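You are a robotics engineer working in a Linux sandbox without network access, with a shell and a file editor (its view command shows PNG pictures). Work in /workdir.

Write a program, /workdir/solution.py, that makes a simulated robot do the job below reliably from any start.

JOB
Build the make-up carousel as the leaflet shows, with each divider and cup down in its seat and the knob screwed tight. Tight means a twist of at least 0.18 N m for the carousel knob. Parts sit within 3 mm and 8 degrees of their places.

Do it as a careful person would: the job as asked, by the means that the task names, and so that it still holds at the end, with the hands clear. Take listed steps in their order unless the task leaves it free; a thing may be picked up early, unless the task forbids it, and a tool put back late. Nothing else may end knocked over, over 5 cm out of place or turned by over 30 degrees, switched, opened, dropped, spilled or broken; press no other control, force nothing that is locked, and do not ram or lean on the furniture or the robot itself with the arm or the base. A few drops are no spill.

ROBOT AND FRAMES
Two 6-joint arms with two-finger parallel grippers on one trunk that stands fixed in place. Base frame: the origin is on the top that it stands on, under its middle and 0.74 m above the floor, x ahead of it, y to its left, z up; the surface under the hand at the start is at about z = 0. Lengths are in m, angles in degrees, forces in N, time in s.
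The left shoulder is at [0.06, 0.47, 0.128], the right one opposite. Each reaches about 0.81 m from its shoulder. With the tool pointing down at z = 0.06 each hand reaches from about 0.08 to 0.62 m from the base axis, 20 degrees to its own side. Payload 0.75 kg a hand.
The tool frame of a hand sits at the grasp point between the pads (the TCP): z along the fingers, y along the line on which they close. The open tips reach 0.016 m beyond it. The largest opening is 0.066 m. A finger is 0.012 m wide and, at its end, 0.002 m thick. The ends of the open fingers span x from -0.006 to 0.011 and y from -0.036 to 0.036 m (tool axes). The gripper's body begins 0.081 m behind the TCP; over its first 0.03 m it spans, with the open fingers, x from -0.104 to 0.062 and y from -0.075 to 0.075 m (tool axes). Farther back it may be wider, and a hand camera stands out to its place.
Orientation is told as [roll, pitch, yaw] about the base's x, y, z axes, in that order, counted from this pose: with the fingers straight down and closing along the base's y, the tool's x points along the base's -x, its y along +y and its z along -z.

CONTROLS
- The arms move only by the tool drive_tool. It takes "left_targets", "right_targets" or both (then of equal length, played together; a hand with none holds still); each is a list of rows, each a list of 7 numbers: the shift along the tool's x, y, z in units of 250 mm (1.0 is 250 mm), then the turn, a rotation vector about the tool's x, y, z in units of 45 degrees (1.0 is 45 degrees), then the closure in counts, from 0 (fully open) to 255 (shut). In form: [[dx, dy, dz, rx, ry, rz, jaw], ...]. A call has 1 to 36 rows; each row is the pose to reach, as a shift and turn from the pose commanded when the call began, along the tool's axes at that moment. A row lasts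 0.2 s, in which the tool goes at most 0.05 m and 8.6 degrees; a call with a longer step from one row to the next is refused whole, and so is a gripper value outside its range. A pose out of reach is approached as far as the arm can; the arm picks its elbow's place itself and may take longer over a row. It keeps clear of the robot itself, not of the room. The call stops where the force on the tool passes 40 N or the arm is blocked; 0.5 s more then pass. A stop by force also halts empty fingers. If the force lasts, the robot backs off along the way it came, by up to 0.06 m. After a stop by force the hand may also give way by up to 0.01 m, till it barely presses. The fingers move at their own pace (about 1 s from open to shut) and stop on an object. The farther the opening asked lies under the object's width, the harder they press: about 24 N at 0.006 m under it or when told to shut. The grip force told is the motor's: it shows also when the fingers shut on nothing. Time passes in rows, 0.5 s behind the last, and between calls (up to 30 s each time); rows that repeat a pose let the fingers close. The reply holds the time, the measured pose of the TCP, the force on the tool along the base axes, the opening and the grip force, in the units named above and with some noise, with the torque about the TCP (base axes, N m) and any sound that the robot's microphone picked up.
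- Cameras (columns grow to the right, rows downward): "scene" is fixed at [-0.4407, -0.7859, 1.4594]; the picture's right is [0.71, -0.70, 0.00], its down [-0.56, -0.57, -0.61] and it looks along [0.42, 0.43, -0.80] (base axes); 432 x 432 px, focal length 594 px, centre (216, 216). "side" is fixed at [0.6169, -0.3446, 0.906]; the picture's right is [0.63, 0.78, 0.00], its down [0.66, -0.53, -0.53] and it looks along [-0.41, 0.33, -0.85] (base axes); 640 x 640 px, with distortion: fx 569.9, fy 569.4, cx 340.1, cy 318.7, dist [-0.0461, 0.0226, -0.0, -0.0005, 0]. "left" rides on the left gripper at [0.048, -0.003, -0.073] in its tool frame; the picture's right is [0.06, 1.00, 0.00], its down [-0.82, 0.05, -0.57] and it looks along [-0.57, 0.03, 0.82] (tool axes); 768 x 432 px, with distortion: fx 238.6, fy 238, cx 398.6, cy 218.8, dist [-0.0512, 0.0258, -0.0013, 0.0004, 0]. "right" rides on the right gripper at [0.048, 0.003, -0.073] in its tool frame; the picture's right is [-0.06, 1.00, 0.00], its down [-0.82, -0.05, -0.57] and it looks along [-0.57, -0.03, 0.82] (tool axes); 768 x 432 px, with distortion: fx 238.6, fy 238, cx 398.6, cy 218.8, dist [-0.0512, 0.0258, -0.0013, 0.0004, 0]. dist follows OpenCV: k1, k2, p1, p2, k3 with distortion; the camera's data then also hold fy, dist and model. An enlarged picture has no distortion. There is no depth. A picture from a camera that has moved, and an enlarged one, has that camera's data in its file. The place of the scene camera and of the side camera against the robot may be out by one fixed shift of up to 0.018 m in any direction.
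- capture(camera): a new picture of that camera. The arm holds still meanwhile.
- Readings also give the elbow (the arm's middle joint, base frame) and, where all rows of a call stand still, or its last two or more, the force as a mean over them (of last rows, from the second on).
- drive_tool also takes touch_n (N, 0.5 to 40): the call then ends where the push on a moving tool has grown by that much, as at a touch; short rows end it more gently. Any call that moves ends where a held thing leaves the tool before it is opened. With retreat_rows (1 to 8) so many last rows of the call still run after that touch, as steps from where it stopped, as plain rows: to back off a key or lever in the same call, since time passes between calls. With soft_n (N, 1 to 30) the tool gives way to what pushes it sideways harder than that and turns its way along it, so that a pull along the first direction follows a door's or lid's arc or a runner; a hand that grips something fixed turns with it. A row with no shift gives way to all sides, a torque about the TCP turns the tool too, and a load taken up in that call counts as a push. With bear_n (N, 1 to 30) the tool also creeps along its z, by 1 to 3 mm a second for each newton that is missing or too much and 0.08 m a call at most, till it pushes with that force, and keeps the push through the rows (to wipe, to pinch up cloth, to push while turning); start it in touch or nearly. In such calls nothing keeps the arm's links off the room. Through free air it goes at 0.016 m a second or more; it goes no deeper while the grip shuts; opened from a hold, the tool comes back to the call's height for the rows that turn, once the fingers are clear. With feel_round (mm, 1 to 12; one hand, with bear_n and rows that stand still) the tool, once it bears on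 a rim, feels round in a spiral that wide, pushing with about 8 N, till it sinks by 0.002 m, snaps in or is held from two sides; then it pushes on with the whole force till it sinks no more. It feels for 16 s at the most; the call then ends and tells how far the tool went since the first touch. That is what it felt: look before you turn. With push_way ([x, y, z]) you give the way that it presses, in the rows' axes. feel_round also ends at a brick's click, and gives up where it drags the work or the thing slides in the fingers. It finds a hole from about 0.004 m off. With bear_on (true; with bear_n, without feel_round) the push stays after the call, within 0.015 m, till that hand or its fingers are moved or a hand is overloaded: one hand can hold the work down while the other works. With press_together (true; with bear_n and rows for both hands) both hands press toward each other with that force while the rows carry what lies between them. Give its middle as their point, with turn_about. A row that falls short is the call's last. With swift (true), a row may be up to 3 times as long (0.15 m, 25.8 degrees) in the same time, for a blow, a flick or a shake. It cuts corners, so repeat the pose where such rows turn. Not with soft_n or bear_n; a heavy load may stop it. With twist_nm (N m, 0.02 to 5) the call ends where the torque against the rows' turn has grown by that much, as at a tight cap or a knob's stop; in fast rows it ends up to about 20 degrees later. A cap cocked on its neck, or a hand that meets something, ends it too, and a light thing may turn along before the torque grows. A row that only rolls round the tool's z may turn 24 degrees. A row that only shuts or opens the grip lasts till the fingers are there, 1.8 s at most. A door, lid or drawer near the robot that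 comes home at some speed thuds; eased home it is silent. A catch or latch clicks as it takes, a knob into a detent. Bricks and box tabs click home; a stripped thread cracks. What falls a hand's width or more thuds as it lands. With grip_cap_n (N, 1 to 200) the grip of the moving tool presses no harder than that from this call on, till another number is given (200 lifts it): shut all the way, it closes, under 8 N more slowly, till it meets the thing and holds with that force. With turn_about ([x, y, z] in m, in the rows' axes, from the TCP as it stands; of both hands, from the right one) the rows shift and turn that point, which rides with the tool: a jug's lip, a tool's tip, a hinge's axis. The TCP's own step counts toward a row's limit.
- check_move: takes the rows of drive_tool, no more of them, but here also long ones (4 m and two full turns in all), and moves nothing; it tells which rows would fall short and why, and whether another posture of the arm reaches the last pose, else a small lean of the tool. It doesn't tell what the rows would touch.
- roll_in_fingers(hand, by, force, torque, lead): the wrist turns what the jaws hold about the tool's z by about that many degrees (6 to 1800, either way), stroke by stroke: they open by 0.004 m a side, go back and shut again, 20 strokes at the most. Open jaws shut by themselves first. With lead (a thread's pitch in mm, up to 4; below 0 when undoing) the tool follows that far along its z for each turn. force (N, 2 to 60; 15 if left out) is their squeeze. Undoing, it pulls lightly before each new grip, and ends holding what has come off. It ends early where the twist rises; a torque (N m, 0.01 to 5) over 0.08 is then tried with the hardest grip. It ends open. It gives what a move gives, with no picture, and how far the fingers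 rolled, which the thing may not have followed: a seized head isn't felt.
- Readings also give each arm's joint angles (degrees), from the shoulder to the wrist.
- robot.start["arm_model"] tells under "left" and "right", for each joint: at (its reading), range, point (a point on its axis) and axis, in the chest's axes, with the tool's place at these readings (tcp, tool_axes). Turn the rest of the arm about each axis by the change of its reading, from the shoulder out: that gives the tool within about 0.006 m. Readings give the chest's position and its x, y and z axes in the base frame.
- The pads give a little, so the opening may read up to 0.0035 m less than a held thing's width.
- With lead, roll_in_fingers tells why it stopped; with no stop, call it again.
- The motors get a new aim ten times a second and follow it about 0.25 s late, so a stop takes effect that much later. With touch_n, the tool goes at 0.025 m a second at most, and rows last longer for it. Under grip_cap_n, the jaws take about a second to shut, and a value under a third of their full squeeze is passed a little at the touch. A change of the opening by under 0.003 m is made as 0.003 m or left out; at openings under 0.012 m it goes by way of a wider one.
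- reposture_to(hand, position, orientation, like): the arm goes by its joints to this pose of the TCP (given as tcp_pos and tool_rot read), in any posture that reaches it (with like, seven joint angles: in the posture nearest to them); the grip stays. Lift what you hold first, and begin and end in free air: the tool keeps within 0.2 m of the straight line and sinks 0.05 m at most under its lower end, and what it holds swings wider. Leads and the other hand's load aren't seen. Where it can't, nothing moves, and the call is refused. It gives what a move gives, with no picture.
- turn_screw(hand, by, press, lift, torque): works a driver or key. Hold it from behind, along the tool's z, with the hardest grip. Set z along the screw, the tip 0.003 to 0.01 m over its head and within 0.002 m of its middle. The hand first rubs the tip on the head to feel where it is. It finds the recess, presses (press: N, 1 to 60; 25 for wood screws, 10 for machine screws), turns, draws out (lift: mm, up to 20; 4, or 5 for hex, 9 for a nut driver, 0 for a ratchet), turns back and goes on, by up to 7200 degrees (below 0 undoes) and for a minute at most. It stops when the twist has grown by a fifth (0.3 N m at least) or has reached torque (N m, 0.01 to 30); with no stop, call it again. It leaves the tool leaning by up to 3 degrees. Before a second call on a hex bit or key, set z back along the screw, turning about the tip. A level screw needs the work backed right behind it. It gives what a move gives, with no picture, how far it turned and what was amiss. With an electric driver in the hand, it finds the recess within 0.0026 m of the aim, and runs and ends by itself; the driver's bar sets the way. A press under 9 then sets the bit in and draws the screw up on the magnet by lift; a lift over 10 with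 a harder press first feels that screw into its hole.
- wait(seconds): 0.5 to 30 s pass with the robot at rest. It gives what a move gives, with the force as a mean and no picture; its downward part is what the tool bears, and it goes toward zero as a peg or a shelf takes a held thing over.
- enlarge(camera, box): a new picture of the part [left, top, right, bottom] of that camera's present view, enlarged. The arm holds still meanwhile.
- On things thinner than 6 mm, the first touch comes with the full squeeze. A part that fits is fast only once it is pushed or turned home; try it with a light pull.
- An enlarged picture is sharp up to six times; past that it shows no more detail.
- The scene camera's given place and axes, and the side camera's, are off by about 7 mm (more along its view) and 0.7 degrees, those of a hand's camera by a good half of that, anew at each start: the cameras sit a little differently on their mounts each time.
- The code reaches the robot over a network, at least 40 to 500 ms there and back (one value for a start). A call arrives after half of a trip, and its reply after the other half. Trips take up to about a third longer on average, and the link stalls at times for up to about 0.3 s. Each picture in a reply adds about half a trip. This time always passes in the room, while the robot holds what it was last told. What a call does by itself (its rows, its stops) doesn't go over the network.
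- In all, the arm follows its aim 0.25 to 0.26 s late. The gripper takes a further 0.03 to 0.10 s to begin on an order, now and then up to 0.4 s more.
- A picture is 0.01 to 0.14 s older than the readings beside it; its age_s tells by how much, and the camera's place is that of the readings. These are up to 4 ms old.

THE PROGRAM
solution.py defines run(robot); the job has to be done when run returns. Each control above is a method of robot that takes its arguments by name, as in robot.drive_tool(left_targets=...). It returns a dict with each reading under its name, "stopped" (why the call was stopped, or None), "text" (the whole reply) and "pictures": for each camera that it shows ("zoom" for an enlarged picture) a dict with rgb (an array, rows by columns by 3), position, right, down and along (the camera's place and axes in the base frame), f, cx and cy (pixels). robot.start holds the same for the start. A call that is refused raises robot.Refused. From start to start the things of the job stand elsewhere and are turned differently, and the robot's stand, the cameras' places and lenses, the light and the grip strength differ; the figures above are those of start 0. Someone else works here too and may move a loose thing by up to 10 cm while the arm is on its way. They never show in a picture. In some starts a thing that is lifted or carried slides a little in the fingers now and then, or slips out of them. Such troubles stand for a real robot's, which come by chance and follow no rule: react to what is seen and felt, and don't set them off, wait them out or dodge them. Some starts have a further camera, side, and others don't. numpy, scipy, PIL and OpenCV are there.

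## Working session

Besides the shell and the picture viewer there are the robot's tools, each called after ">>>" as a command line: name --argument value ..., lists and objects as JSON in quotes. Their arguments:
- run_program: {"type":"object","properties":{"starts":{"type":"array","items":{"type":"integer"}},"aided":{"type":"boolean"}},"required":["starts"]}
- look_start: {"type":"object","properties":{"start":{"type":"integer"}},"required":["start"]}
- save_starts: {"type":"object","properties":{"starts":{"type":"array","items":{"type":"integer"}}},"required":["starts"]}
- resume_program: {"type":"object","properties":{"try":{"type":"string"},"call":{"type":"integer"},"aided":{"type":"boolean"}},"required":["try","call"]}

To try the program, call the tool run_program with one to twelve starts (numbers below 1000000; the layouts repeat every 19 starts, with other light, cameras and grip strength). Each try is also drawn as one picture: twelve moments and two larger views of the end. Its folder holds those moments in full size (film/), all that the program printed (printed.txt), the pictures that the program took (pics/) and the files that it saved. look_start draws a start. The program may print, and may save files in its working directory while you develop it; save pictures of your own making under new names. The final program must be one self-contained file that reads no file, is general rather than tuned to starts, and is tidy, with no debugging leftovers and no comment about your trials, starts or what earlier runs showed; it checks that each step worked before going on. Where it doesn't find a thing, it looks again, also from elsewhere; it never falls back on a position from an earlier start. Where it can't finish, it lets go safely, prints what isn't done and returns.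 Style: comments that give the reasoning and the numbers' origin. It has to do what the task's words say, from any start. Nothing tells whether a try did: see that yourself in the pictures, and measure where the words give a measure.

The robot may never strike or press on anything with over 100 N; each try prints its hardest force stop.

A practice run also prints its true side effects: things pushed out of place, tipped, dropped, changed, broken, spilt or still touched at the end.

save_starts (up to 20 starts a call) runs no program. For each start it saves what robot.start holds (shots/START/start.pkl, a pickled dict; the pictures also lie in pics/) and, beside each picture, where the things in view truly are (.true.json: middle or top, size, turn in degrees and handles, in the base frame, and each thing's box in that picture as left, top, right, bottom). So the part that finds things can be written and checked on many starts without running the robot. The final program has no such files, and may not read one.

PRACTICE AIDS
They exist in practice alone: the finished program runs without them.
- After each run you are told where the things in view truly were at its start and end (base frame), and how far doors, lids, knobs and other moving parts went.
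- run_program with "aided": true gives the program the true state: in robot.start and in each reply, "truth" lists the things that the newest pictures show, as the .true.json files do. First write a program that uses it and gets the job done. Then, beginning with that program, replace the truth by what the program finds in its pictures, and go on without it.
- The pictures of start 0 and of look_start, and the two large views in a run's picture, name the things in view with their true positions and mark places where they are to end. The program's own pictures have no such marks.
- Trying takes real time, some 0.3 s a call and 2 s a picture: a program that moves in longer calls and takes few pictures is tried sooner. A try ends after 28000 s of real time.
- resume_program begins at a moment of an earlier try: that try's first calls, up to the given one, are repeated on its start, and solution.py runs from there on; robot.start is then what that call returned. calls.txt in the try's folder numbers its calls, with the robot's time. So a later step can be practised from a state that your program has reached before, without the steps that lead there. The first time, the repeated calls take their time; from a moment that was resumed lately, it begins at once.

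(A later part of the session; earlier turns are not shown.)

```bash
cd /workdir && sed -n 700,1380p solution.py | cut -c1-110
```

```text
    x, y, _ = apply(T, shape.middle)
    return shift(-x, -y, -apply(T, shape.cloud)[:, 2].min()) @ T


@functools.cache
def rest_poses(kind):
    """The ways in which a part may lie: upright, leaning on a board's edge, or fallen over."""
    shape = SHAPES[kind]
    period = 360 // shape.symmetry if shape.symmetry else 1
    attitudes = [(0, 0, yaw) for yaw in range(0, period, 15)]
    if kind not in ('foot', 'divider'):
        attitudes += itertools.product(range(0, 360, 60), [15 if shape.radius < 30 else 8],
                                       range(0, period, 23))
    fallen = {'sleeve': (180, 90, 68), 'cup': (360, 90), 'knob': (360, 76)}
    span, *tilts = fallen.get(kind, (0,))
    attitudes += itertools.product(range(0, span, 18), tilts, [0])
    poses = [turn('z', way * DEG) @ turn('y', tilt * DEG) @ turn('z', yaw * DEG)
             for way, tilt, yaw in attitudes]
    if kind == 'divider':
        poses += [turn('z', yaw * DEG) @ turn('x', 90 * DEG) for yaw in range(0, 180, 15)]
    return [resting(shape, T) for T in poses]


def in_work_area(shape, points):
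    """The stretch of table before the robot and short of the leaflet, which shows parts too.

    The leaflet's white lower edge, at about x = 505, would pass for a cream part.
    """
    far = 488 if shape.colour == 'cream' else 515
    return (points[..., 0] > 0) & (points[..., 0] < far) & (abs(points[..., 1]) < 560)


class View(Image):
    """A picture of an arm's camera. It must be used up before that arm moves on."""

    def __init__(self, arm, picture):
        super().__init__(picture)
        self.arm, self.scene, self.camera = arm, arm.scene, arm.camera
        self.masks = {}

    def unobstructed(self, points, own=None):
        """Which points show: in the picture, and behind no hand and no part but `own`."""
        free = self.inside(self.project(points)) & (points[:, 2] > 20)
        to_camera = inv(self.camera.place())
        rays = points / norm(points, axis=1)[:, None]
        for part in self.scene.known(but=[own]):
            T = to_camera @ part.place()
            middle = apply(T, part.shape.middle)
            near = free & (norm(np.cross(rays, middle), axis=1) < part.shape.reach)
            if near.any():
                free[near] = ~part.shape.hides(apply(inv(T), points[near]), inv(T)[:3, 3])
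        for arm in self.scene.arms:
            T = inv(to_camera @ arm.tool.place())
            bodies = finger_bodies(arm.gap) if arm is self.arm else hand_bodies(arm.gap)
            for body, offset in bodies:
                free &= ~body.hides(apply(T, points) - offset, T[:3, 3] - offset, grow=0.7)
        return free

    def visible(self, shape, T, own=None):
        samples, place = shape.samples(inv(T)[:3, 3]), self.camera.place() @ T
        if shape is SHAPES['divider'] and place[2, 3] < 20 and lean(place) < 30 * DEG:
            samples = samples[samples[:, 0, 2] > 10]  # the rails on its board hide the rest
        return samples[self.unobstructed(apply(T, samples[:, 0]), own)]

    def coverage(self, shape, T, own=None):
        """The share of the part's near side that nothing else hides."""
        return self.unobstructed(apply(T, shape.samples(inv(T)[:3, 3])[:, 0]), own).mean()

    def colour_share(self, shape, T):
        """How much of the part's visible surface has the part's colour."""
        eye, mask = inv(T)[:3, 3], self.mask(shape.colour)
        if shape.colour == 'cream':
            heights = apply(self.camera.place() @ T, shape.cloud)[:, 2]
            points = shape.cloud[heights > heights.max() - 4]
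            mask = cv2.dilate(mask.astype(np.uint8), np.ones((5, 5)))
        else:
            points = 0.85 * shape.cloud[::1 + len(shape.cloud) // 120] + 0.15 * shape.middle
            points = points[shape.hides(eye + 1.5 * (points - eye), eye, grow=0)]
        points = apply(T, points)
        points = points[self.unobstructed(points * (1 - 5 / norm(eye)))]
        columns, rows = self.project(points).round().astype(int).T
        return mask[rows, columns].sum() / (len(points) + 1)

    def mask(self, colour):
        if colour not in self.masks:
            self.masks[colour] = colour_mask(self.rgb, colour)
            if colour == 'cream':  # facing up, it has far more blue than table or wood round it
                blue = self.rgb[..., 2]
                half = int(np.clip(10 * self.f / self.camera.place()[2, 3], 10, 40))
                around = cv2.medianBlur(blue[::4, ::4].astype(np.uint8), 2 * half + 1)
                self.masks[colour] &= blue > 1.22 * cv2.resize(around, self.size) + 3
        return self.masks[colour]

    def scale(self, shape, T):
        """Pixels per mm at the part."""
        return self.f / max(apply(T, shape.middle)[2], 40)

    def refine(self, shape, T, expected, covariance, reach, own=None):
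        """Fits from T, narrowing down from `reach` px. Gives a score (0..1) and the pose."""
        information = inv(covariance)
        for reaches in [reach * 0.65**k for k in range(8) if reach * 0.65**k > 3.5], [3, 2], None:
            samples = self.visible(shape, T, own)
            if len(samples) < 20:
                return 0, T
            if reaches is not None:
                T = self.fit(samples, T, expected, information, reaches)
        # A few samples match by chance more easily than many.
        return self.support(samples, T) * len(samples) / (len(samples) + 8), T

    def match(self, part, expected, covariance):
        """The best fit of a part near its expected pose."""
        shape = part.shape
        samples = self.visible(shape, expected, part)
        if len(samples) < 20:
            return None, expected
        poses = [expected @ from_vector(v) for v in SCATTER @ np.linalg.cholesky(covariance).T]
        pixels = self.project(np.array([apply(T, samples[:, 0]) for T in poses]))
        doubt = np.sqrt(pixels.var(0).sum(1).mean())
        cell = int(np.clip(doubt / 5, 1, 6))
        slid = sorted((self.slide(samples, T, cell, min(2 * doubt, 14 * cell))
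                       for T in [expected] + poses), key=lambda result: -result[0])
        fits = [self.refine(shape, T, expected, covariance, reach, part)
                for T, reach in [(expected, min(2 + 2 * doubt, 10)), (slid[0][1], 3 + 3 * cell)]
                + [(T, 2 + 2 * cell) for _, T in slid[1:3]]]

        def merit(result):
            miss = to_vector(inv(expected) @ result[1])
            return result[0] - 0.002 * miss @ np.linalg.solve(covariance, miss)
        return max(fits, key=merit)

    def measure(self, part, T):
        """The equations of the fit at T, weakened for errors that all its samples share."""
        samples = self.visible(part.shape, T, part)
        A, b = self.equations(samples[:, 0], self.find_edges(samples, T, 2), T, 1)
        # The shapes are good to 0.15 mm. An error in size reads as one in distance.
        size = np.sqrt(samples[:, 0].var(0).sum())
        depth = inv(T)[:3, 3] * 0.1 / size
        shared = np.diag(np.r_[np.full(3, 0.15), np.full(3, 0.1 / size + 0.03 * DEG)]**2)
        shared[:3, :3] += np.outer(depth, depth)
        weaken = inv(np.eye(6) + A @ shared)
        return T, weaken @ A, weaken @ b

    def spun(self, part, T):
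        """T turned about its axis to where the part matches best."""
        turns = (T @ turn('z', angle) for angle in np.arange(-45, 45, 2) * DEG)
        views = ((self.visible(part.shape, T, part), T) for T in turns)
        return max((self.slide(samples, T, 2, 2) for samples, T in views if len(samples)),
                   key=lambda result: result[0], default=(0, T))[1]

    def track(self, part):
        """Updates a known part. True: seen. False: not where it should be. None: out of sight."""
        expected, covariance = self.scene.expect(self.camera, part)
        covariance += np.diag(SHAPE_SLACK**2)
        score, T = self.match(part, expected, covariance)
        if score is None:
            return None
        # A middling fit may be partly on the wrong edges, or the part has slid. A wider search
        # meets more false fits, the more so with few samples, and has to be clearly better.
        if score < SURE_FIT:
            wide = 0, expected
            for _ in range(2):
                again = self.match(part, wide[1], covariance + part.play(MOVED))
                wide = again if (again[0] or 0) > wide[0] else wide
            samples = len(self.visible(part.shape, wide[1], part))
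            distant = part.is_held() and part.parent is not self.arm.tool
            if wide[0] > max(score, GOOD_FIT + 0.05 * distant) + 0.05 + 3 / (samples + 1):
                score, T = wide
        # The long round rim of a tray gives a middling fit however the tray is turned.
        if (score < SURE_FIT + 0.08 and part.kind in ('turntable', 'cup tray')
                and not part.is_held()):
            again = self.match(part, self.spun(part, T), covariance + part.play(MOVED / 5))
            if (again[0] or 0) > max(score, GOOD_FIT) + 0.08:
                score, T = again
        if score > GOOD_FIT:
            self.take(part, T, score)
        return score > GOOD_FIT

    def take(self, part, T, score):
        self.measurement = self.measure(part, T)
        self.surprised = not self.scene.update(self.camera, part, *self.measurement, SURPRISE)
        if self.surprised:
            part.loosen(MOVED)
            self.scene.update(self.camera, part, *self.measurement)
        part.trust, part.score = part.trust + score, score

    def seeds(self, shape, count):
        """Places in the room, at the part's height, that show its colour and edges all round."""
        camera = self.camera.place()
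        pixels = np.mgrid[4:self.size[0]:4, 4:self.size[1]:4].reshape(2, -1).T
        rays = np.c_[(pixels - self.centre) / self.f, np.ones(len(pixels))]
        height = min(shape.height / 2, 20) + BOARD / 2
        depth = (camera[2, 3] - height) / np.maximum(-rays @ camera[2, :3], 0.3)
        places = apply(camera, rays * depth[:, None])
        radius = shape.radius * self.f / depth

        def window_mean(layer, size):
            total = cv2.integral(layer.astype(np.float32))
            (x0, y0), (x1, y1) = (np.clip(pixels + side * size[:, None], 0, self.size).astype(int).T
                                  for side in (-1, 1))
            return (total[y1, x1] - total[y0, x1] - total[y1, x0] + total[y0, x0]) / (2 * size)**2

        edges = [window_mean(layer, 1.4 * radius) * radius for layer in self.directions]
        cornered = np.minimum(edges[:4], edges[4:]).max(0)
        coloured = window_mean(self.mask(shape.colour), 0.7 * radius)
        coloured *= 3 if shape.colour == 'cream' else 1  # only its narrow top face counts
        promise = coloured * np.minimum(cornered, 1.2) * (coloured > 0.25)
        hopeful = np.flatnonzero((promise > 0.1) & in_work_area(shape, places))
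        hopeful = hopeful[self.unobstructed((rays * depth[:, None])[hopeful])]
        found = []
        while len(hopeful) and len(found) < count:
            found.append(places[hopeful[promise[hopeful].argmax()]])
            hopeful = hopeful[norm(places[hopeful] - found[-1], axis=1) > shape.radius]
        return found

    def search(self, kind):
        """The fits of a whole part lying in any way anywhere in the picture, best first."""
        shape, to_camera = SHAPES[kind], inv(self.camera.place())
        guesses = []
        for x, y, _ in self.seeds(shape, 3 if shape.radius > 50 else 20):
            here = []
            for rest in rest_poses(kind):
                T = to_camera @ shift(x, y, BOARD / 2) @ rest
                radius = shape.radius * self.scale(shape, T)
                cell = int(np.clip(round(radius / 14), 1, 10))
                samples = shape.samples(inv(T)[:3, 3])
                here.append((*self.slide(samples, T, cell, 0.8 * radius), cell))
            guesses += sorted(here, key=lambda guess: -guess[0])[:3]

        def credit(T):
            # A fallen part has more ways to match by chance than a standing one.
            standing = abs((self.camera.place() @ T)[2, 2]) > 0.85
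            return (min(1, self.colour_share(shape, T) / 0.6)
                    * min(1, self.coverage(shape, T) / 0.8) * (1 if standing else 0.9))

        fits = []
        for _, T, cell in sorted(guesses, key=lambda guess: -guess[0] * credit(guess[1]))[:24]:
            score, T = self.refine(shape, T, T, np.diag(spread(8, 8, 8, 10)**2), 3 + 2.5 * cell)
            fits.append((score * credit(T), T))
        return sorted(fits, key=lambda fit: -fit[0])

# ---------------------------------------------------------------------------
# Moving an arm
# ---------------------------------------------------------------------------

# Within the joints' ranges, and away from a straight elbow or wrist, where control is poor.
JOINT_LOW = np.array([-170, -85, 20, -130, 14, -165]) * DEG
JOINT_HIGH = np.array([170, 78, 156, 130, 122, 165]) * DEG
JOINT_END = np.array([173, 80, 162, 173, 124, 173]) * DEG  # just short of the ranges' ends
ROW_SHIFT, ROW_TURN = 22.0, 4.5 * DEG  # under half a row's limit, leaving room for the lead
PEG_TOP = BOARD + 10                   # the pegs and rails on the boards
OVER_SMALL_PARTS = BOARD + 64
# How far each joint stays behind its aim for friction, measured in slow moves to and fro.
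FRICTION = np.array([0.1, 0.5, 0.25, 0.1, 0.15, 0.1]) * DEG
SHOULDER_STEP = np.array([0, 0.2, 0, 0, 0, 0]) * DEG
TOUCH = 7.5  # N upward; going down through free air, friction alone reads up to 5 N
# By check_move, the robot keeps the hand's rail and camera about so far from the axis of the
# arm's own base, and the forearm's axis so far from the middle of the trunk.
RAIL_BERTH, CAMERA_BERTH, TRUNK_BERTH = 98.0, 82.0, 50.0
CAMERA_MOUNT = {'left': (47.8, -2.8, -72.9), 'right': (47.8, 2.8, -72.9)}
POLE = np.array([(45 * np.cos(a), 45 * np.sin(a), z)
                 for a in np.arange(-4, 5) * 22 * DEG for z in range(0, 420, 15)])


class Trouble(Exception):
    """A step went wrong in a way that calls for a fresh look and another go."""


def read_pose(reply, side):
    rotation = Rotation.from_euler('xyz', reply[side + '_tool_rot'], degrees=True).as_matrix()
    return pose(1000 * np.array(reply[side + '_tcp_pos']), rotation) @ FINGERS_DOWN


def distance_between(A, B):
    """The shift and the turn from one pose to another, as two magnitudes."""
    v = to_vector(inv(A) @ B)
    return norm(v[:3]), norm(v[3:])


def margin(q):
    """How far the joints are from the nearest of their limits."""
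    return min((q - JOINT_LOW).min(), (JOINT_HIGH - q).min())


class Arm:
    """One arm. Its joint angles q are those that the motors read; tool poses are the true ones."""

    def __init__(self, scene, robot, side):
        self.scene, self.robot, self.side = scene, robot, side
        self.shoulder = pose(SHOULDER[side])
        self.command = read_pose(robot.start, side)
        self.lens = robot.start['pictures'][side]
< truncated lines 292-397 >
...lip(np.unwrap(path, axis=0)[1:], -JOINT_END, JOINT_END))

    def go(self, T):
        self.follow(self.line(T))

    def creep(self, T, step):
        """Goes down to T in short steps, each correcting the last. False at a touch."""
        if (abs(self.solve(T)) > JOINT_END).any():
            raise Trouble(f'the {self.side} arm does not reach')
        for q in self.line(T, step=step):
            self.follow([q])
            if self.touches() or self.error()[2] > 9:
                return False
        return True

    def settle(self, T, within):
        """Corrects until the readings are within so many mm of T, sideways."""
        for _ in range(6 if within >= 1 else 12):
            self.go(T)
            if norm(self.error()[:2]) < within or self.touches():
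                break

    def enter(self, T):
        """Takes the load's tip down through its place at T within some 0.5 mm. False at a touch.

        The joints stick, and then slip by 1 or 2 mm. So it corrects sideways till it happens to be
        in line, and then lowers by the shoulder alone, with the other joints slack and so at rest.
        """
        down = self.tip(self.pose_at(self.solve(T) + SHOULDER_STEP)) - self.tip(T)
        for tries in range(60):
            miss = self.tip(self.tool.place()) - self.tip(T)
            height = miss[2]
            miss -= down * height / down[2]
            if height < -3:
                self.wanted, self.bias = self.q, self.bias + self.wanted - self.q
                return True
            if height > 0.5 and norm(miss) > 0.6 + 0.02 * tries:
                miss[2] = min(0, height - 2)
                self.follow([self.solve(shift(*-0.7 * miss) @ self.aim())], gain=0)
            else:
                self.lead[SHOULDER_STEP == 0] = 0
                self.follow([self.wanted + SHOULDER_STEP], gain=0)
            if self.touches() or norm(self.error()) > 9:
                break
        return False

    def relax(self, bias):
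        """Goes back to the corrections that suited free air, so as to push on nothing."""
        self.forget_aim()
        self.bias = bias
        self.follow([self.q])

    def open_to(self, gap):
        """The fingers' counts run from 0 at the full opening to 255 when shut."""
        self.jaw = float(np.clip(255 * (1 - gap / OPEN), 0, 255))
        self.drive([self.command] * 2)

    def obstacles(self, but=(), other_hand=True):
        """Points on all that this hand must stay clear of."""
        points = [apply(part.place(), part.shape.cloud)
                  for part in self.scene.known(but=[self.held, *but])]
        for other in self.scene.arms:
            if other is not self and other_hand:
                points += [apply(other.tool.place(), body.cloud + offset)
                           for body, offset in hand_bodies(other.gap)]
        return np.vstack(points + [POLE])

    def clearance(self, T, points, gap, load=None, floor=PEG_TOP):
        """The least distance of the hand at T, and of its load, from points and surroundings.

        A lower floor than the pegs' tops counts for the fingers alone. The leaflet rises from
        x = 500 and leans away from the robot.
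        """
        points = apply(inv(T), points)
        points = points[norm(points - [0, 0, -50], axis=1) < (240 if load else 160)]
        base = apply(inv(T) @ self.shoulder, np.linspace((0, 0, 0), (0, 0, -128), 9))
        links = np.linspace(self.shoulder[:2, 3], apply(T, [0, 0, -HAND_LENGTH])[:2], 30)
        least = min(40, HAND_BODY[0].distance(base).min() - RAIL_BERTH,
                    HAND_CAMERA.distance(base).min() - CAMERA_BERTH,
                    norm(links, axis=1).min() - TRUNK_BERTH)
        for body, offset in hand_bodies(gap):
            x, _, z = apply(T, body.corners + offset).T
            least = min(least, z.min() - (floor if offset.any() else max(floor, PEG_TOP)),
                        (510 + 0.4 * z - x).min(), body.distance(points - offset).min(initial=40))
        if load:
            hull = load.shape.hull
            least = min(least, apply(T @ load.T, hull.corners)[:, 2].min() - floor,
                        hull.distance(apply(inv(load.T), points)).min(initial=least))
        return least

    def raised(self, q, height):
        """The posture q with the tool lifted to `height`, drawn in as far as the reach asks."""
        T = self.pose_at(q)
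        T[2, 3] = max(T[2, 3], height)
        inward = self.shoulder[:2, 3] - T[:2, 3]
        while self.solve(T)[2] < min(q[2], 28 * DEG) - 1e-3:
            T[:2, 3] += 3 * inward / norm(inward)
        return np.clip(self.solve(T), -JOINT_END, JOINT_END)

    def travel(self, T):
        """Goes to T: up, across and down, no higher than it takes to pass 15 mm clear of all."""
        points, goal = self.obstacles(), self.solve(T)
        self.failures.append(T)  # till it has been reached

        def room(q):
            return self.clearance(self.pose_at(q), points, self.gap, self.held)

        wanted = min(15, room(self.q) - 2, room(goal) - 2)
        lowest, best = min(self.aim()[2, 3], T[2, 3]), (-np.inf, None)
        if norm(self.aim()[:2, 3] - T[:2, 3]) > 40:  # small parts may have been moved unseen
            lowest = max(lowest, OVER_SMALL_PARTS + (TIP if self.held is None else 60))
        for height in lowest + np.arange(0, 260, 20):
            above_start, above_goal = self.raised(self.wanted, height), self.raised(goal, height)
            count = 2 + int(abs(above_goal - above_start).max() / (2.2 * DEG))
            across = list(np.linspace(above_start, above_goal, count))
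            path = (self.line(self.pose_at(above_start)) + across[1:]
                    + self.line(T, self.pose_at(above_goal)))
            # Only near its ends may the way be as narrow as it is there.
            spare = np.inf
            for k, q in enumerate(path):
                spare = min(spare, room(q) - min(15, wanted + 4 * min(k, len(path) - 1 - k)))
                if spare < best[0]:
                    break
            best = max(best, (spare, path), key=lambda option: option[0])
            if spare >= 0:
                break
        if min(best[0] + 15, room(goal)) < -5:  # the bodies are drawn some millimetres too large
            raise Trouble(f'the {self.side} hand has no free way')
        self.follow(best[1])
        self.failures.pop()

    def look(self, points=None):
        """A picture, enlarged to what it takes to show these points, or all above the fingers."""
        box = np.array([[96.0, 0], [700, 340]])
        if points is not None:
            seen = apply(inv(self.camera.place()), points)
            flat = seen[:, :2] / np.maximum(seen[:, 2:], 10)
            flat = flat * (1 + self.lens['dist'][0] * np.minimum((flat**2).sum(1), 1))[:, None]
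            pixels = np.clip(flat * self.lens['f'] + [self.lens['cx'], self.lens['cy']],
                             0, [768, 432])
            # The picture comes back as 16 : 9, and sharp up to six times.
            rows = np.clip(max(np.ptp(pixels, axis=0) * [9 / 16, 1]) + 12, 80, 432)
            half = np.array([8 / 9, 0.5]) * rows
            middle = np.clip((pixels.min(0) + pixels.max(0)) / 2, half, [768, 432] - half)
            box = np.array([middle - half, middle + half])
        reply = self.robot.enlarge(camera=self.side, box=box.round().astype(int).ravel().tolist())
        picture = reply['pictures']['zoom']
        # The arm creeps on a little after a reading, so the picture tells the posture better. The
        # places in the pictures are off by a steady millimetre or so against the readings.
        tool = inv(self.shoulder) @ camera_pose(picture) @ inv(self.mount)
        self.skews.append((tool - forward(self.q))[:3, 3])
        self.arrive(inverse(shift(*-np.mean(self.skews, 0)) @ tool))
        return View(self, picture)

    def arrive(self, q):
        """Sets the posture of a picture. The unmodelled rest fades over some 25 degrees of it."""
        kept = np.exp(-norm(q - self.last_seen) / (25 * DEG))
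        self.joints.set(q)
        self.last_seen = q
        self.tool.T = from_vector(kept * to_vector(self.tool.T))
        self.scene.covariance[self.tool.slots] *= kept
        self.scene.covariance[:, self.tool.slots] *= kept
        self.tool.loosen(self.tool.sigma * np.sqrt(1 - kept**2))

    def attitude(self, point, swing, tilt):
        """A tool orientation, swung from the direction to the point and tilted outward."""
        return turn('z', self.heading(point) + swing) @ turn('y', -tilt) @ FINGERS_DOWN

    def viewpoint(self, point, distance, swing=0.0, tilt=15 * DEG, floor=PEG_TOP):
        """A free pose near the given one from which the point shows well clear of the fingers."""
        points = self.obstacles()
        # The part of the picture above the fingertips lies about 12 degrees off the tool's z.
        sight = np.array([-np.sin(12 * DEG), 0, np.cos(12 * DEG)])
        changes = itertools.product((0, 30, 60, 110), (0, 20, -20, 45, -45), (0, 10, -10, 20, 35))
        for farther, aside, flatter in sorted(changes, key=lambda c: c[0] + abs(c[1]) + abs(c[2])):
            T = self.attitude(point, swing + aside * DEG, tilt + flatter * DEG)
            T[:3, 3] = point - T[:3, :3] @ (sight * (distance + farther) + self.mount[:3, 3])
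            if (margin(self.solve(T)) > 0
                    and self.clearance(T, points, self.gap, self.held, floor) > 18):
                return T
        return None


# ---------------------------------------------------------------------------
# Getting to know the arms and the table
# ---------------------------------------------------------------------------

KIT = {'foot': 1, 'turntable': 1, 'cup tray': 1, 'cup': 4, 'dish': 1, 'knob': 1, 'divider': 4,
       'ring': 1, 'sleeve': 2}
POST_TOP = 170.0  # nothing on the table is higher, so above it a hand may move unseeing
UNSURE = spread(8, 5, 10, 10)
CONFIRMED = 1.1   # the trust in a part that has fitted in two pictures
# Pictures of these spots, each some 300 mm across, cover the work area.
SPOTS = [(200, -330), (150, -130), (300, -200), (440, -90), (300, -20),
         (430, 90), (260, 130), (220, 250), (220, 380), (400, -380), (400, 380), (110, 100)]
# The cells of a map of the work area, at half the pegs' height.
CELL = 3
MAP = np.moveaxis(np.mgrid[0:520:CELL, -560:560:CELL, BOARD + 4:BOARD + 5][..., 0], 0, -1)


class Bench:
    """Both arms and all parts: finds the parts, and keeps track of them."""

    def __init__(self, robot):
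        self.robot, self.scene = robot, Scene()
        self.left, self.right = (Arm(self.scene, robot, side) for side in ('left', 'right'))
        self.kit = {kind: [Part(self.scene, kind) for _ in range(count)]
                    for kind, count in KIT.items()}
        self.foot, self.turntable, self.tray, self.dish, self.knob = (
            self.kit[kind][0] for kind in ('foot', 'turntable', 'cup tray', 'dish', 'knob'))
        self.clutter = np.full(MAP.shape[:2], 0.25)  # 0 is bare, 1 an edge; unseen lies between

    def park(self, arm):
        home = shift(300, 0.72 * arm.shoulder[1, 3], 260)
        if norm(arm.tool.place()[:3, 3] - home[:3, 3]) > 20:
            arm.travel(home @ arm.attitude(home[:3, 3], 0, 10 * DEG))

    def outline(self, camera, parts):
        """Points that bound these parts, with room for how unsure they are from this camera."""
        points = []
        for part in parts:
            doubt = 2.5 * np.sqrt(np.diag(self.scene.expect(camera, part)[1])[:3].max()) + 3
            corners = part.shape.hull.corners
            outward = corners - part.shape.middle
            points.append(apply(part.place(),
                                corners + doubt * outward / norm(outward, axis=1)[:, None]))
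        return np.concatenate(points)

    def other(self, arm):
        return self.right if arm is self.left else self.left

    def nearer(self, point):
        return self.left if point[1] > 0 else self.right

    def clashes(self, shape, T):
        """The parts that one more at T would lie in. A small one may have fallen into a tray."""
        small = shape.colour in ('dark', 'green', 'gold')
        return [part for part in self.scene.known() if not (small and part.shape.colour == 'pink')
                if part.shape.hull.distance(apply(inv(part.place()) @ T, [shape.middle]))[0] < 7
                or shape.hull.distance(apply(inv(T), [part.middle()]))[0] < 7]

    def discover(self, view, kind):
        """Seeks parts of a kind all over the picture. Better fits oust poorer ones."""
        shape = SHAPES[kind]
        for score, T in view.search(kind):
            place = view.camera.place() @ T
            clashing = self.clashes(shape, place)
            part = min(self.kit[kind], key=lambda part: (part not in clashing, part.trust))
            if clashing:  # it may be the same part, lying otherwise than was thought
                better = (clashing == [part] and part.parent is None and score > part.score
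                          and abs(place[:3, 2] @ part.T[:3, 2]) < 0.9)
            else:
                better = score > part.trust
            if (better and score > GOOD_FIT + 0.05
                    and in_work_area(shape, apply(place, shape.middle))
                    and abs(apply(place, shape.cloud)[:, 2].min() - 3) < 25):
                part.reset(None, place, UNSURE)
                part.trust = 0
                view.take(part, T, score)

    def calibrate(self, arm):
        """Learns the arm's errors from a big tray that lies level on the board at its side."""
        side = np.sign(arm.shoulder[1, 3])
        trays = [tray for tray in (self.turntable, self.tray)
                 if not tray.is_known() or self.nearer(tray.middle()) is arm]
        self.park(self.other(arm))
        # The middle of that half of the work area first, then its borders.
        for x, y in 2 * [(370, 260), (330, 130), (330, 380), (220, 260), (430, 200)]:
            for tray in trays:
                tray.lose()
            arm.travel(arm.viewpoint(np.array([x, side * y, 0]), 400, floor=POST_TOP))
            view = arm.look()
            tray = max(trays, key=lambda tray: [score for score, _ in view.search(tray.kind)])
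            self.discover(view, tray.kind)
            if tray.is_known() and self.circle(arm, tray, [(arm.q, view.measurement)]):
                return True
        raise Trouble(f'the {arm.side} hand finds no tray')

    def circle(self, arm, part, log):
        """Adds views from all round to the log. False if the part has been moved meanwhile."""
        side = np.sign(arm.shoulder[1, 3])
        for swing, tilt in (0, 5), (45, 20), (-45, 10), (-30, 35), (75, 5), (10, 40), (-75, 20):
            self.replay(arm, part, log)
            T = arm.viewpoint(apply(part.place(), [0, 0, 25]), 300, side * swing * DEG, tilt * DEG,
                              floor=POST_TOP - 15)
```

```bash
cd /workdir && sed -n 1380,2010p solution.py | cut -c1-110 | head -c 29500
```

```text
                              floor=POST_TOP - 15)
            if T is not None:
                arm.travel(T)
                view = arm.look(self.outline(arm.camera, [part]))
                if not view.track(part) or view.surprised:
                    return False
                log.append((arm.q, view.measurement))
        self.replay(arm, part, log)
        return True

    def replay(self, arm, part, log):
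        """Errors of several degrees are not small: the filter starts over from its best guess."""
        now = arm.q
        for _ in range(2):
            for frame in arm.base, arm.joints, arm.tool, arm.camera:
                frame.reset(frame.parent, frame.T, frame.sigma)
            level = shift(*part.T[:2, 3], BOARD) @ turn('z', bearing(part.T[:, 0]))
            part.reset(None, level, spread(50, 0.2, 0.05, 20))
            for q, measurement in log:
                arm.arrive(q)
                self.scene.update(arm.camera, part, *measurement)
        arm.arrive(now)

    def note_clutter(self, view):
        """Maps the edges that show between the parts: pegs, rails and the boards' borders."""
        points = apply(inv(view.camera.place()), MAP)
        shown = view.inside(view.project(points))
        shown[shown] = view.unobstructed(points[shown])
        shown = cv2.erode(shown.astype(np.uint8), np.ones((3, 3))) > 0
        columns, rows = view.project(points[shown]).astype(int).T
        edges = cv2.blur(np.max(view.directions, 0), (5, 5))[rows, columns]
        self.clutter[shown] += 0.7 * (edges - self.clutter[shown])

    def clutter_at(self, points):
        cells = np.round((points[:, :2] - MAP[0, 0, :2]) / CELL).astype(int)
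        rows, columns = np.clip(cells, 0, np.array(self.clutter.shape) - 1).T
        return np.sort(self.clutter[rows, columns])[-4:].mean()

    def scan(self, spot, swing, distance):
        """Looks down at a spot: checks the loose parts that show there, and seeks lost ones."""
        arm = self.nearer(spot)
        self.park(self.other(arm))
        T = arm.viewpoint(spot, distance, swing, 5 * DEG, floor=90)
        if T is None:
            return
        arm.travel(T)
        view = arm.look(spot + 0.45 * distance * np.r_[np.eye(3)[:2], -np.eye(3)[:2]])
        sought = [kind for kind in KIT if min(part.trust for part in self.kit[kind]) < CONFIRMED]
        for part in self.scene.known():
            shown = view.coverage(part.shape, self.scene.expect(arm.camera, part)[0], part)
            if part.parent is None and shown > 0.6 and not view.track(part) and shown > 0.8:
                part.lose()
                sought += [part.kind] * (part.kind not in sought)
        for kind in sought:
            self.discover(view, kind)
        self.note_clutter(view)

    def survey(self, needed):
        """Seeks lost parts till each has been seen a second time, from elsewhere.

        What isn't found is left till its kind is needed: other parts may be hiding it till then.
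        """
        def doubtful():
            return [part for part in self.scene.parts if part.trust < CONFIRMED
                    and (not part.given_up or part.kind in ('foot', needed))]

        for swing in np.array([0, 45, -45, 20, -20]) * DEG:
            for spot in [part.last_place for part in doubtful() if part.last_place is not None]:
                self.scan(spot * [1, 1, 0], swing, 300)
            for x, y in SPOTS:
                if any(part.trust < GOOD_FIT + 0.15 for part in doubtful()):
                    self.scan(np.array([x, y, 0]), swing, 300)
            for aside in np.array([50, -50]) * DEG:
                for part in doubtful():
                    if 0 < part.trust < CONFIRMED:
                        self.scan(part.middle(), swing + aside, 230)
        for part in doubtful():
            part.given_up = True
        for kind in 'foot', needed:
            if not any(part.is_known() and part.seat is None for part in self.kit[kind]):
                raise Trouble(f'no {kind} is to be found')

    def observe(self, arm, parts):
        view = arm.look(self.outline(arm.camera, parts))
        return [view.track(part) for part in parts]

    def find_carousel(self):
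        """Looks at the carousel from above. If it has been pushed or moved, it is sought widely."""
        top = next((part for part in (self.tray, self.turntable) if part.seat), self.foot)
        arm = min(self.scene.arms, key=lambda arm: (arm.held is not None,
                                                    arm is not self.nearer(top.middle())))
        self.park(self.other(arm))
        for doubt, swing in (3, 0), (3, 40), (50, -40), (0, 0):
            self.foot.loosen(spread(doubt, 0, 0, 0))
            T = arm.viewpoint(top.middle(), 330, swing * DEG, floor=POST_TOP + 20)
            if T is not None:
                arm.travel(T)
                if self.observe(arm, [top])[0]:
                    return
        top.lose()
        if top.is_known():
            raise Trouble('the carousel is not to be found')


# ---------------------------------------------------------------------------
# Picking parts up and seating them
# ---------------------------------------------------------------------------

# Where a part is held: its width there, the height on its axis, and how far the tips go past that.
GRIPS = {'ring': (42, 5.3, 1), 'turntable': (12, 115, 4), 'sleeve': (22, 25, 4),
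         'divider': (4, 48, 5), 'cup tray': (22, 12, 3), 'cup': (32, 35, 4), 'dish': (22, 10.5, 3),
         'knob': (30, 23, 10)}
SPARE = 12.0   # by how much the fingers open wider than the part
BACK = 45.0    # the straight stretch before and after a grip
IN_HAND, LET_GO = spread(2, 1.5, 2, 2), spread(1, 0.7, 2, 2)
STUD_TIP, POST_END = 146.0, 133.0  # on the turntable


def grip_pose(kind, tilt):
    """The tool's pose in the part's frame, leaning by `tilt` toward the part's -x."""
    _, height, past = GRIPS[kind]
    return shift(z=height) @ turn('y', -tilt) @ FINGERS_DOWN @ shift(z=past - TIP)


def symmetries(shape):
    """The turns that leave a part as it was. Plain cream parts also go in upside down."""
    count = shape.symmetry or 24
    turns = [turn('z', 2 * np.pi * k / count) for k in range(count)]
    over = shift(z=shape.height) @ turn('x', np.pi)
    return turns + [over @ T for T in turns if shape.colour == 'cream']


class Seat:
    """A place T on a parent part, or on the table.

    Higher than `free` above it, the part can go sideways; from `entry` down it is a close fit.
    Between the two it is best kept `berth` along the seat's x, and so it is as it lands, when
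    the arm gives way by about a millimetre.
    """

    def __init__(self, parent, T, free, entry, berth=0.0):
        self.parent, self.T, self.free, self.entry, self.berth = parent, T, free, entry, berth
        self.part = None

    def place(self):
        return self.parent.place() @ self.T if self.parent else self.T

    def miss(self, part):
        """Where the part's middle is against its place, and how far its axis leans."""
        T = inv(self.place()) @ part.place()
        return apply(T, part.shape.middle) - part.shape.middle, min(lean(T), np.pi - lean(T))

    def holds(self, part):
        """The job's limits of 3 mm and 8 degrees, less the error of seeing."""
        offset, tilt = self.miss(part)
        return norm(offset[:2]) < 2.7 and abs(offset[2]) < 2 and tilt < 6 * DEG


class Fitter(Bench):
    """Puts parts in their seats."""

    def ease(self, arm, poses, points, gap, floor=PEG_TOP):
        """How comfortable these tool poses are: up to about 2, and below 0 if they won't do."""
        joints = [arm.solve(T) for T in poses]
        reach = min(margin(q) for q in joints) / DEG
        if reach < 1.5:
            return -1
        room = min(arm.clearance(T, points, gap, floor=floor) for T in poses)
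        if room < 1.5:
            return -1
        twist = abs(joints[0][3]) + abs(joints[0][5]) / 2
        ease = max(0.05, min(room, 10) / 10 + min(reach, 14) / 14 - 0.2 * twist)
        for failure in arm.failures:  # rather close the fingers another way, or lean otherwise
            T = inv(failure) @ poses[0]
            if norm(T[:3, 3]) < BACK + 15:
                ease *= 1 - T[1, 1]**8 * (0.7 if T[0, 0] > 0.95 else 0.4)
        return ease

    def best_pick(self, arm, part, grip, points):
        """The easiest of the like grips on a part: its ease, and the tool's pose on the part."""
        gap = GRIPS[part.kind][0] + SPARE
        ground = apply(part.place(), part.shape.cloud)[:, 2].min()
        tips = [(x, side * (gap / 2 + y), TIP)
                for x in (-6, -2, 2, 6) for y in (-3, 0, 3, 6) for side in (1, -1)]
        options = []
        for hold in (like @ grip for like in symmetries(part.shape)):
            T = part.place() @ hold
            poses, swept = [T, T @ shift(z=-BACK), shift(z=BACK) @ T], apply(T, tips)
            ease = self.ease(arm, poses, points, gap, floor=ground - 1) * (1 - abs(T[2, 1]))
            if swept[:, 2].min() < PEG_TOP + 2:
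                ease *= 1 - 0.9 * self.clutter_at(swept)
            options.append((ease, hold))
        return max(options, key=lambda option: option[0])

    def best_seat(self, arm, part, grip, seats):
        """The easiest way to seat a part held by `grip`: its ease, the seat and the part's turn."""
        points, gap = arm.obstacles([part], other_hand=False), GRIPS[part.kind][0] + SPARE
        options = []
        for seat, like in itertools.product(seats, symmetries(part.shape)):
            T = seat.place() @ like @ grip
            poses = [T, T @ shift(z=-BACK), shift(z=seat.free + 15) @ T]
            options.append((self.ease(arm, poses, points, gap, floor=0), seat, like))
        return max(options, key=lambda option: option[0])

    def plan(self, parts, seats):
        """The arm, part and grip that suit best both where the part lies and where it goes.

        If no grip suits both, it is the best one for picking up, and has to be changed on the way.
        """
        best = 0, None
        tilts = sorted(range(-70, 71, 10), key=lambda tilt: abs(tilt - 22))
        for tilt, arm in itertools.product(tilts, self.scene.arms):
            grip, weight = grip_pose(parts[0].kind, tilt * DEG), 1 - abs(tilt - 22) / 120
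            seating, points = None, arm.obstacles(other_hand=False)
            for part in parts:
                picking, hold = self.best_pick(arm, part, grip, points)
                if picking * weight > best[0]:
                    seating = seating or self.best_seat(arm, part, grip, seats)
                    merit = max(min(picking, seating[0]), 0.01 * picking) * weight
                    best = max(best, (merit, (arm, part, hold)), key=lambda option: option[0])
        if best[1] is None:
            for part in parts:
                part.lose()
            raise Trouble(f'no way to grip a {parts[0].kind}')
        return best[1]

    def approach(self, arm, part, hold, others=()):
        """Brings the open fingers in along their length, looking as they go."""
        arm.open_to(GRIPS[part.kind][0] + SPARE)
        arm.travel(part.place() @ hold @ shift(z=-BACK))
        for back in 22, 0:
            if not any(self.observe(arm, [*others, part])):
                part.lose()
                raise Trouble(f'the {part.kind} has been moved')
            if not arm.creep(part.place() @ hold @ shift(z=-back), 8 if back else 3):
                raise Trouble(f'something is in the way of the grip on the {part.kind}')
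        self.observe(arm, [*others, part])
        arm.settle(part.place() @ hold, 1)

    def shut_on(self, arm, part):
        """The pads give, so the opening reads up to 3.5 mm less than the part's width."""
        arm.open_to(0)
        if not (arm.grips(part) and -4.5 < arm.gap - GRIPS[part.kind][0] < 2):
            part.lose()
            raise Trouble(f'the fingers missed the {part.kind}')

    def fetch(self, arm, part, hold):
        self.park(self.other(arm))
        self.approach(arm, part, hold)
        self.shut_on(arm, part)
        part.hand_over(arm.tool, IN_HAND)
        # The pads bring the part to the middle between them, and square with them.
        off = to_vector(part.T @ hold) * [1, 0, 1, 0, 1, 0]
        part.reset(arm.tool, from_vector(off) @ inv(hold), IN_HAND)
        arm.held, arm.refusals = part, 0
        arm.go(shift(z=BACK) @ arm.aim())
        self.observe(arm, [part])

    def watch(self, arm, part):
        """Takes the free hand's camera to where it sees the whole carousel from the side.

        The holding hand's camera sees a divider edge-on, so this one has to see its face.
        """
        if arm.jaw:
            arm.open_to(OPEN)
        middle, swing = apply(self.foot.place(), [0, 0, 100]), 0
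        if part.kind == 'divider':
            swing = (bearing(part.place()[:, 0]) - arm.heading(middle)) % np.pi - np.pi / 2
        T = arm.viewpoint(middle, 310, np.clip(swing, -55 * DEG, 55 * DEG), tilt=35 * DEG)
        if T is not None and distance_between(T, arm.tool.place())[0] > 20:
            arm.travel(T)

    def check(self, part, seat):
        """Both cameras look at a part and at what it goes on. False if neither finds the latter."""
        supports = [seat.parent]
        if seat.parent not in (self.foot, self.turntable):
            supports.insert(0, self.turntable)
        supports[0].loosen(spread(0.4, 0.05, 0.2, 2))  # the foot slides, the turntable spins
        for loose in supports[1:] + [part]:
            rocking = 1.5 if loose is self.tray and loose.seat else 0.4  # under the cups
            loose.loosen(spread(0.2, 0.2, rocking, 0.7))
        seen = [self.observe(arm, supports + [part])
                for arm in sorted(self.scene.arms, key=lambda arm: arm.held is not part)]
        return any(any(results[:-1]) for results in seen)

    def insert(self, arm, part, seat, like):
        """Lowers the held part into its seat. Where it lands on something, it is lifted again."""
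        def goal(height):
            berth = 0 if 0 <= height <= seat.entry else seat.berth
            return seat.place() @ shift(berth, 0, height) @ like @ inv(part.T)

        def offset():
            return (inv(seat.place()) @ part.place() @ inv(like))[:3, 3]

        def in_line():
            """Beside its slot a divider is at least 7 mm off, and the other parts more."""
            return norm(offset()[:2]) < 4.5

        def lower():
            """Goes down in stages, with a look after each, and no further than the first touch."""
            for height in sorted({seat.free + 7, seat.entry + 7}, reverse=True):
                if offset()[2] > height - 5:
                    if not arm.creep(goal(height), 4):
                        return
                    self.check(part, seat)
                    arm.settle(goal(height), 2)
            if arm.enter(goal(seat.entry)):
                self.check(part, seat)
                if in_line() and arm.creep(goal(min(4, seat.entry - 6)), 8):
                    arm.creep(goal(-4), 1.5)

        self.park(self.other(arm))
        arm.travel(goal(seat.free + 20))
        self.watch(self.other(arm), part)
        if not self.check(part, seat):
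            raise Trouble('the carousel has been moved')
        arm.settle(goal(seat.free + 15), 2)
        bias = arm.bias
        for _ in range(4):
            lower()
            arm.relax(bias)
            self.check(part, seat)
            if in_line() and offset()[2] < 3.5:
                # A divider may come to lean in its slot, which takes it 2.5 mm off its place.
                # That leaves little for it to be off along the slot.
                if part.kind == 'divider' and abs(offset()[0]) > 0.7:
                    arm.settle(goal(1.5), 0.6)
                return
            rise = 12 if in_line() else max(12, seat.free + 12 - offset()[2])
            arm.go(shift(z=rise) @ arm.aim())
            self.check(part, seat)
        arm.refusals += 1
        raise Trouble(f'the {part.kind} does not go in')

    def release(self, arm, part, parent):
        part.hand_over(parent, LET_GO)
        arm.held = None
        arm.open_to(GRIPS[part.kind][0] + SPARE)
        arm.go(arm.aim() @ shift(z=-BACK))

    def free_spots(self, part):
        """Ways to leave a part on the table, the best first.

        A good spot is bare, open all round, well away from the carousel, and handy for the arm
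        that is nearer to the carousel. A sleeve may also be left lying, as it doesn't roll.
        """
        arm, centre = self.nearer(self.foot.middle()), self.foot.middle()[:2]
        points = arm.obstacles([part], other_hand=False)[:, :2]
        patch = np.mgrid[-1:1:21j, -1:1:21j].reshape(2, -1).T * (part.shape.radius + 8)

        def merit(spot):
            free = min(norm(points - spot, axis=1).min(), norm(centre - spot) - 130)
            return (min(free - part.shape.radius, 70) - 80 * self.clutter_at(patch + spot)
                    - 0.15 * abs(norm(arm.shoulder[:2, 3] - spot) - 380))

        rests = [IDENTITY]
        if part.kind == 'sleeve':
            rests += [resting(part.shape, turn('z', way * DEG) @ turn('y', 90 * DEG))
                      for way in (0, 45, 90, 135)]
        spots = sorted(itertools.product(range(130, 440, 20), range(-360, 361, 20)), key=merit)
        return [Seat(None, shift(*spot) @ rest, PEG_TOP, 0)
                for spot in spots[:-150:-1] for rest in rests]

    def set_down(self, arm):
        part = arm.held
        self.park(self.other(arm))
        for spot in self.free_spots(part):
            ease, _, like = self.best_seat(arm, part, inv(part.T), [spot])
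            if ease > 0.5:
                goal = spot.place() @ like @ inv(part.T)
                arm.travel(shift(z=PEG_TOP + 12) @ goal)
                if arm.creep(shift(z=BOARD + 3) @ goal, 2):  # else it has come down on a peg
                    arm.creep(shift(z=-4) @ goal, 1.5)
                    self.release(arm, part, None)
                    self.observe(arm, [part])
                    return
                arm.go(shift(z=PEG_TOP + 12) @ goal)
        raise Trouble(f'there is no place to put the {part.kind} down')

    def mount(self, kind, seats):
        """Takes one more part of a kind to one of these seats, or at least a step nearer to it."""
        self.survey(kind)
        if not any(arm.held for arm in self.scene.arms):
            loose = [part for part in self.kit[kind] if part.is_known() and part.seat is None]
            self.fetch(*self.plan([part for part in loose if part.parent] or loose, seats))
        arm = self.left if self.left.held else self.right
        part = arm.held
        ease, seat, like = self.best_seat(arm, part, inv(part.T), seats)
        # After two refusals the part may well lie otherwise in the fingers than it seems to. It is
        # put down for a new grip, except for a divider, which would fall over.
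        if ease < 0 or (arm.refusals > 1 and kind != 'divider'):
            self.set_down(arm)
            return
        self.insert(arm, part, seat, like)
        self.release(arm, part, seat.parent)
        self.check(part, seat)
        if not seat.holds(part):
            raise Trouble(f'the {part.kind} is not down in its seat')
        seat.part, part.seat = part, seat

    def spin(self, handle, angle):
        """Turns the turntable by its post, or by the hub of a part that is keyed to the post."""
        turntable, gap, options = self.turntable, GRIPS[handle.kind][0] + SPARE, []

        def carried(T, count):
            return [turntable.place() @ turn('z', part) @ inv(turntable.place()) @ T
                    for part in np.linspace(0, angle, count)]

        for arm in self.scene.arms:
            points = arm.obstacles(other_hand=False)
            for tilt, like in itertools.product((10, 20, 30), symmetries(handle.shape)):
                hold = like @ grip_pose(handle.kind, tilt * DEG)
                T = handle.place() @ hold
                poses = [T] + carried(T @ shift(z=-BACK), 3)
                if np.ptp([arm.solve(T)[5] for T in poses]) < np.pi:
                    options.append((self.ease(arm, poses, points, gap), arm, hold))
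        _, arm, hold = max(options, key=lambda option: option[0])
        self.park(self.other(arm))
        self.approach(arm, handle, hold)
        self.shut_on(arm, handle)
        arm.follow([arm.solve(T) for T in carried(arm.aim(), 20)])
        turntable.T = turntable.T @ turn('z', angle)
        turntable.loosen(spread(1, 0.2, 0.5, 3))
        arm.open_to(gap)
        arm.go(arm.aim() @ shift(z=-BACK))
        self.find_carousel()


# ---------------------------------------------------------------------------
# The leaflet's steps
# ---------------------------------------------------------------------------

PITCH = 1.0           # the knob sinks by this much in a turn
THREAD = 6.0          # and by this much from where it first rests on the stud
STROKE = 150 * DEG    # the wrist rolls this far either way
# N m. Undoing takes about a fifth less than tightening, and that too is to be well over the job's
# 0.18. The pads slip from about 0.35 on; should they do so sooner, a lower twist still tells.
TWISTS = (0.28, 0.28, 0.24, 0.2)
# The leaflet shows a divider midway between hub and rim, 49.5 mm out. Its edges read 0.5 mm more.
SLOT = 50.0
# How far out and up the carousel reaches once parts of a kind are on it; a sleeve means the post.
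BULK = {'turntable': (85, 41), 'sleeve': (16, 171), 'divider': (80, 86), 'cup tray': (74, 101),
        'cup': (66, 138)}


class Job(Fitter):
    def __init__(self, robot):
        super().__init__(robot)

        def on_post(z):
            return [Seat(self.turntable, shift(z=z), STUD_TIP - z, POST_END - z)]

        quarters = symmetries(self.turntable.shape)
        self.steps = [
            ('ring', [Seat(self.foot, shift(z=16), 35, 35)]),
            ('turntable', [Seat(self.foot, shift(z=25), 26, 26)]),
            ('sleeve', on_post(30)),
            ('divider', [Seat(self.turntable, T @ shift(SLOT, 0, FLOOR), 27, 11, berth=1.5)
                         for T in quarters]),
            ('cup tray', on_post(64)),
            ('sleeve', on_post(84)),
            ('cup', [Seat(self.tray, T @ shift(SEAT, SEAT, FLOOR), 10, 10) for T in quarters]),
            ('dish', on_post(118)),
            ('knob', [Seat(self.dish, shift(z=16 + THREAD), 6, 6)])]

    def hemmed_in(self):
        """The parts that the growing carousel would leave no good grip on when their turn comes."""
        centre, bulk, found = self.foot.middle() * [1, 1, 0], np.zeros((0, 3)), []

        def best_ease(part, more):
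            return max(self.best_pick(arm, part, grip_pose(part.kind, tilt * DEG),
                                      np.vstack([arm.obstacles(other_hand=False), more]))[0]
                       for arm in self.scene.arms for tilt in range(-20, 71, 10))

        for kind, _ in self.steps:
            radius, top = BULK.get(kind, (0, 0))
            wall = [(radius * np.cos(a), radius * np.sin(a), z)
                    for a in np.arange(0, 360, 6) * DEG for z in range(top, 24, -8)]
            bulk = np.vstack([bulk, np.reshape(wall, (-1, 3)) + centre])
            for part in self.kit[kind] * (kind not in ('ring', 'turntable')):
                if part.is_known() and norm(part.middle() - centre) < 200:
                    if best_ease(part, bulk) < min(0.6, 0.7 * best_ease(part, bulk[:0])):
                        found.append(part)
        return found

    def make_room(self):
        """Moves one more of these parts away. True if there is none."""
        if not any(arm.held for arm in self.scene.arms):
            self.survey('turntable')
            parts = self.hemmed_in()[:1]
            if not parts:
                return True
            self.fetch(*self.plan(parts, self.free_spots(parts[0])[:10]))
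        self.set_down(self.left if self.left.held else self.right)
        return False

    def present(self, slots):
        """The post bars the way to the far slots, so a free one is turned toward the dividers."""
        self.survey('divider')
        divider = next(part for part in self.kit['divider'] if part.is_known() and not part.seat)
        for _ in range(3):
            centre = self.turntable.place()[:3, 3]
            toward = self.nearer(divider.middle()).heading(centre)
            angle = min(((toward - bearing(slot.place()[:3, 3] - centre)) % (2 * np.pi) - np.pi
                         for slot in slots), key=abs)
            if abs(angle) < 52 * DEG:
                return
            angle = np.clip(angle + np.sign(angle) * 45 * DEG, -90 * DEG, 90 * DEG)
            self.spin(self.turntable, angle)

    def turn_aslant(self):
        """Turns the dividers to 45 degrees from the arm that is to steady the turntable.

        For one that points within 15 degrees of its shoulder, its wrist would have to be straight.
        """
        T = self.turntable.place()
        toward = self.other(self.nearer(T[:3, 3])).heading(T[:3, 3])
        angle = (toward - bearing(T[:, 0])) % (90 * DEG) - 45 * DEG
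        if abs(angle) > 23 * DEG:
            self.spin(self.dish, angle)

    def steady(self):
        """Pinches a divider's outer end, leaving room for a hand on the knob. Returns the arm."""
        sweep = [apply(self.knob.place() @ like @ grip_pose('knob', 0), body.corners + offset)
                 for like in symmetries(self.knob.shape) for body, offset in hand_bodies(OPEN)]
        holds = [T @ shift(-SLOT - 20, 0, FLOOR + 29) @ turn('y', -tilt * DEG) @ FINGERS_DOWN
                 @ shift(z=-TIP)
                 for T in symmetries(self.turntable.shape) for tilt in range(40, 80, 10)]
        near, gap = self.nearer(self.knob.middle()), GRIPS['turntable'][0] + SPARE
        for arm in self.other(near), near:
            points = np.vstack([arm.obstacles(other_hand=False)] + sweep)
            eases = [self.ease(arm, [T, T @ shift(z=-BACK)], points, gap)
                     for T in self.turntable.place() @ holds]
            if max(eases) > 0:
                self.park(self.other(arm))
                self.approach(arm, self.turntable, holds[np.argmax(eases)])
                self.shut_on(arm, self.kit['divider'][0])
                return arm
        raise Trouble('no divider is within reach to hold the turntable by')

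    def over_knob(self, arm, roll):
        """The posture that grips the knob, as upright as the reach allows."""
        _, height, past = GRIPS['knob']
        head = apply(self.knob.place(), [0, 0, height])
        for tilt in np.arange(0, 20, 0.25) * DEG:
            q = arm.solve(shift(*head) @ arm.attitude(head, 0, tilt) @ shift(z=past - TIP))
            if q[2] > 13 * DEG:
                break
        return np.r_[q[:5], roll]

    def stroke(self, arm, start, angle, step, twist):
        """Grips the knob and turns it, following the thread down. True if the twist stops it."""
        arm.follow([self.over_knob(arm, start)])
        self.turntable.loosen(spread(0.5, 0.1, 0.2, 2))
        self.knob.loosen(spread(0.3, 1, 0.3, 0))
        self.observe(arm, [self.dish, self.knob])
        arm.settle(arm.pose_at(self.over_knob(arm, start)), 0.5)
        self.shut_on(arm, self.knob)
        way = [arm.aim() @ turn('z', a) @ shift(z=PITCH * a / (2 * np.pi))
               for a in np.arange(step, angle, step)]
        stopped = not arm.follow([arm.solve(T) for T in way], twist_nm=twist)
        arm.open_to(GRIPS['knob'][0] + SPARE)
        return stopped

    def fasten(self):
        """Runs the knob down in long strokes, then tightens it in slow ones, which stop exactly.

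        Meanwhile the other hand holds a divider, or the turntable would turn with the knob.
        """
        holder = self.steady()
        pinch, bias = inv(self.turntable.place()) @ holder.tool.place(), holder.bias
        arm = self.other(holder)
        points = arm.obstacles(other_hand=False)
        picks = [self.best_pick(arm, self.knob, grip_pose('knob', tilt * DEG), points)
                 for tilt in (5, 20)]
        hold = max(picks, key=lambda pick: pick[0])[1]
        self.approach(arm, self.knob, hold, [self.dish])
        arm.follow([self.over_knob(arm, 0)])
        for _ in range(14):
            if (self.stroke(arm, -STROKE, 2 * STROKE, 4.3 * DEG, 0.1)
                    and self.knob.seat.miss(self.knob)[0][2] < 1.8 - THREAD):
                break
        else:
            raise Trouble('the knob does not run down its thread')
        if not any(self.stroke(arm, 0, 32 * DEG, DEG, twist) for twist in TWISTS):
            raise Trouble('the knob does not get tight')
        arm.go(self.knob.place() @ hold)
        # The strokes drag the pinched divider along its slot, so it is slid back.
        self.turntable.loosen(spread(1, 0.1, 0.2, 2))
        if all(self.observe(holder, [self.turntable])):
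            holder.settle(self.turntable.place() @ pinch, 0.7)
            holder.relax(bias)
        self.let_go()
        return True

    def let_go(self):
        """Opens the empty hands and draws them back along their fingers."""
        for arm in sorted(self.scene.arms, key=lambda arm: -arm.tool.place()[2, 3]):
            if arm.held is None and arm.tool.place()[2, 3] < 220:
                arm.open_to(min(OPEN, max(arm.gap + SPARE * (arm.jaw == 255), 16)))
                with 
```

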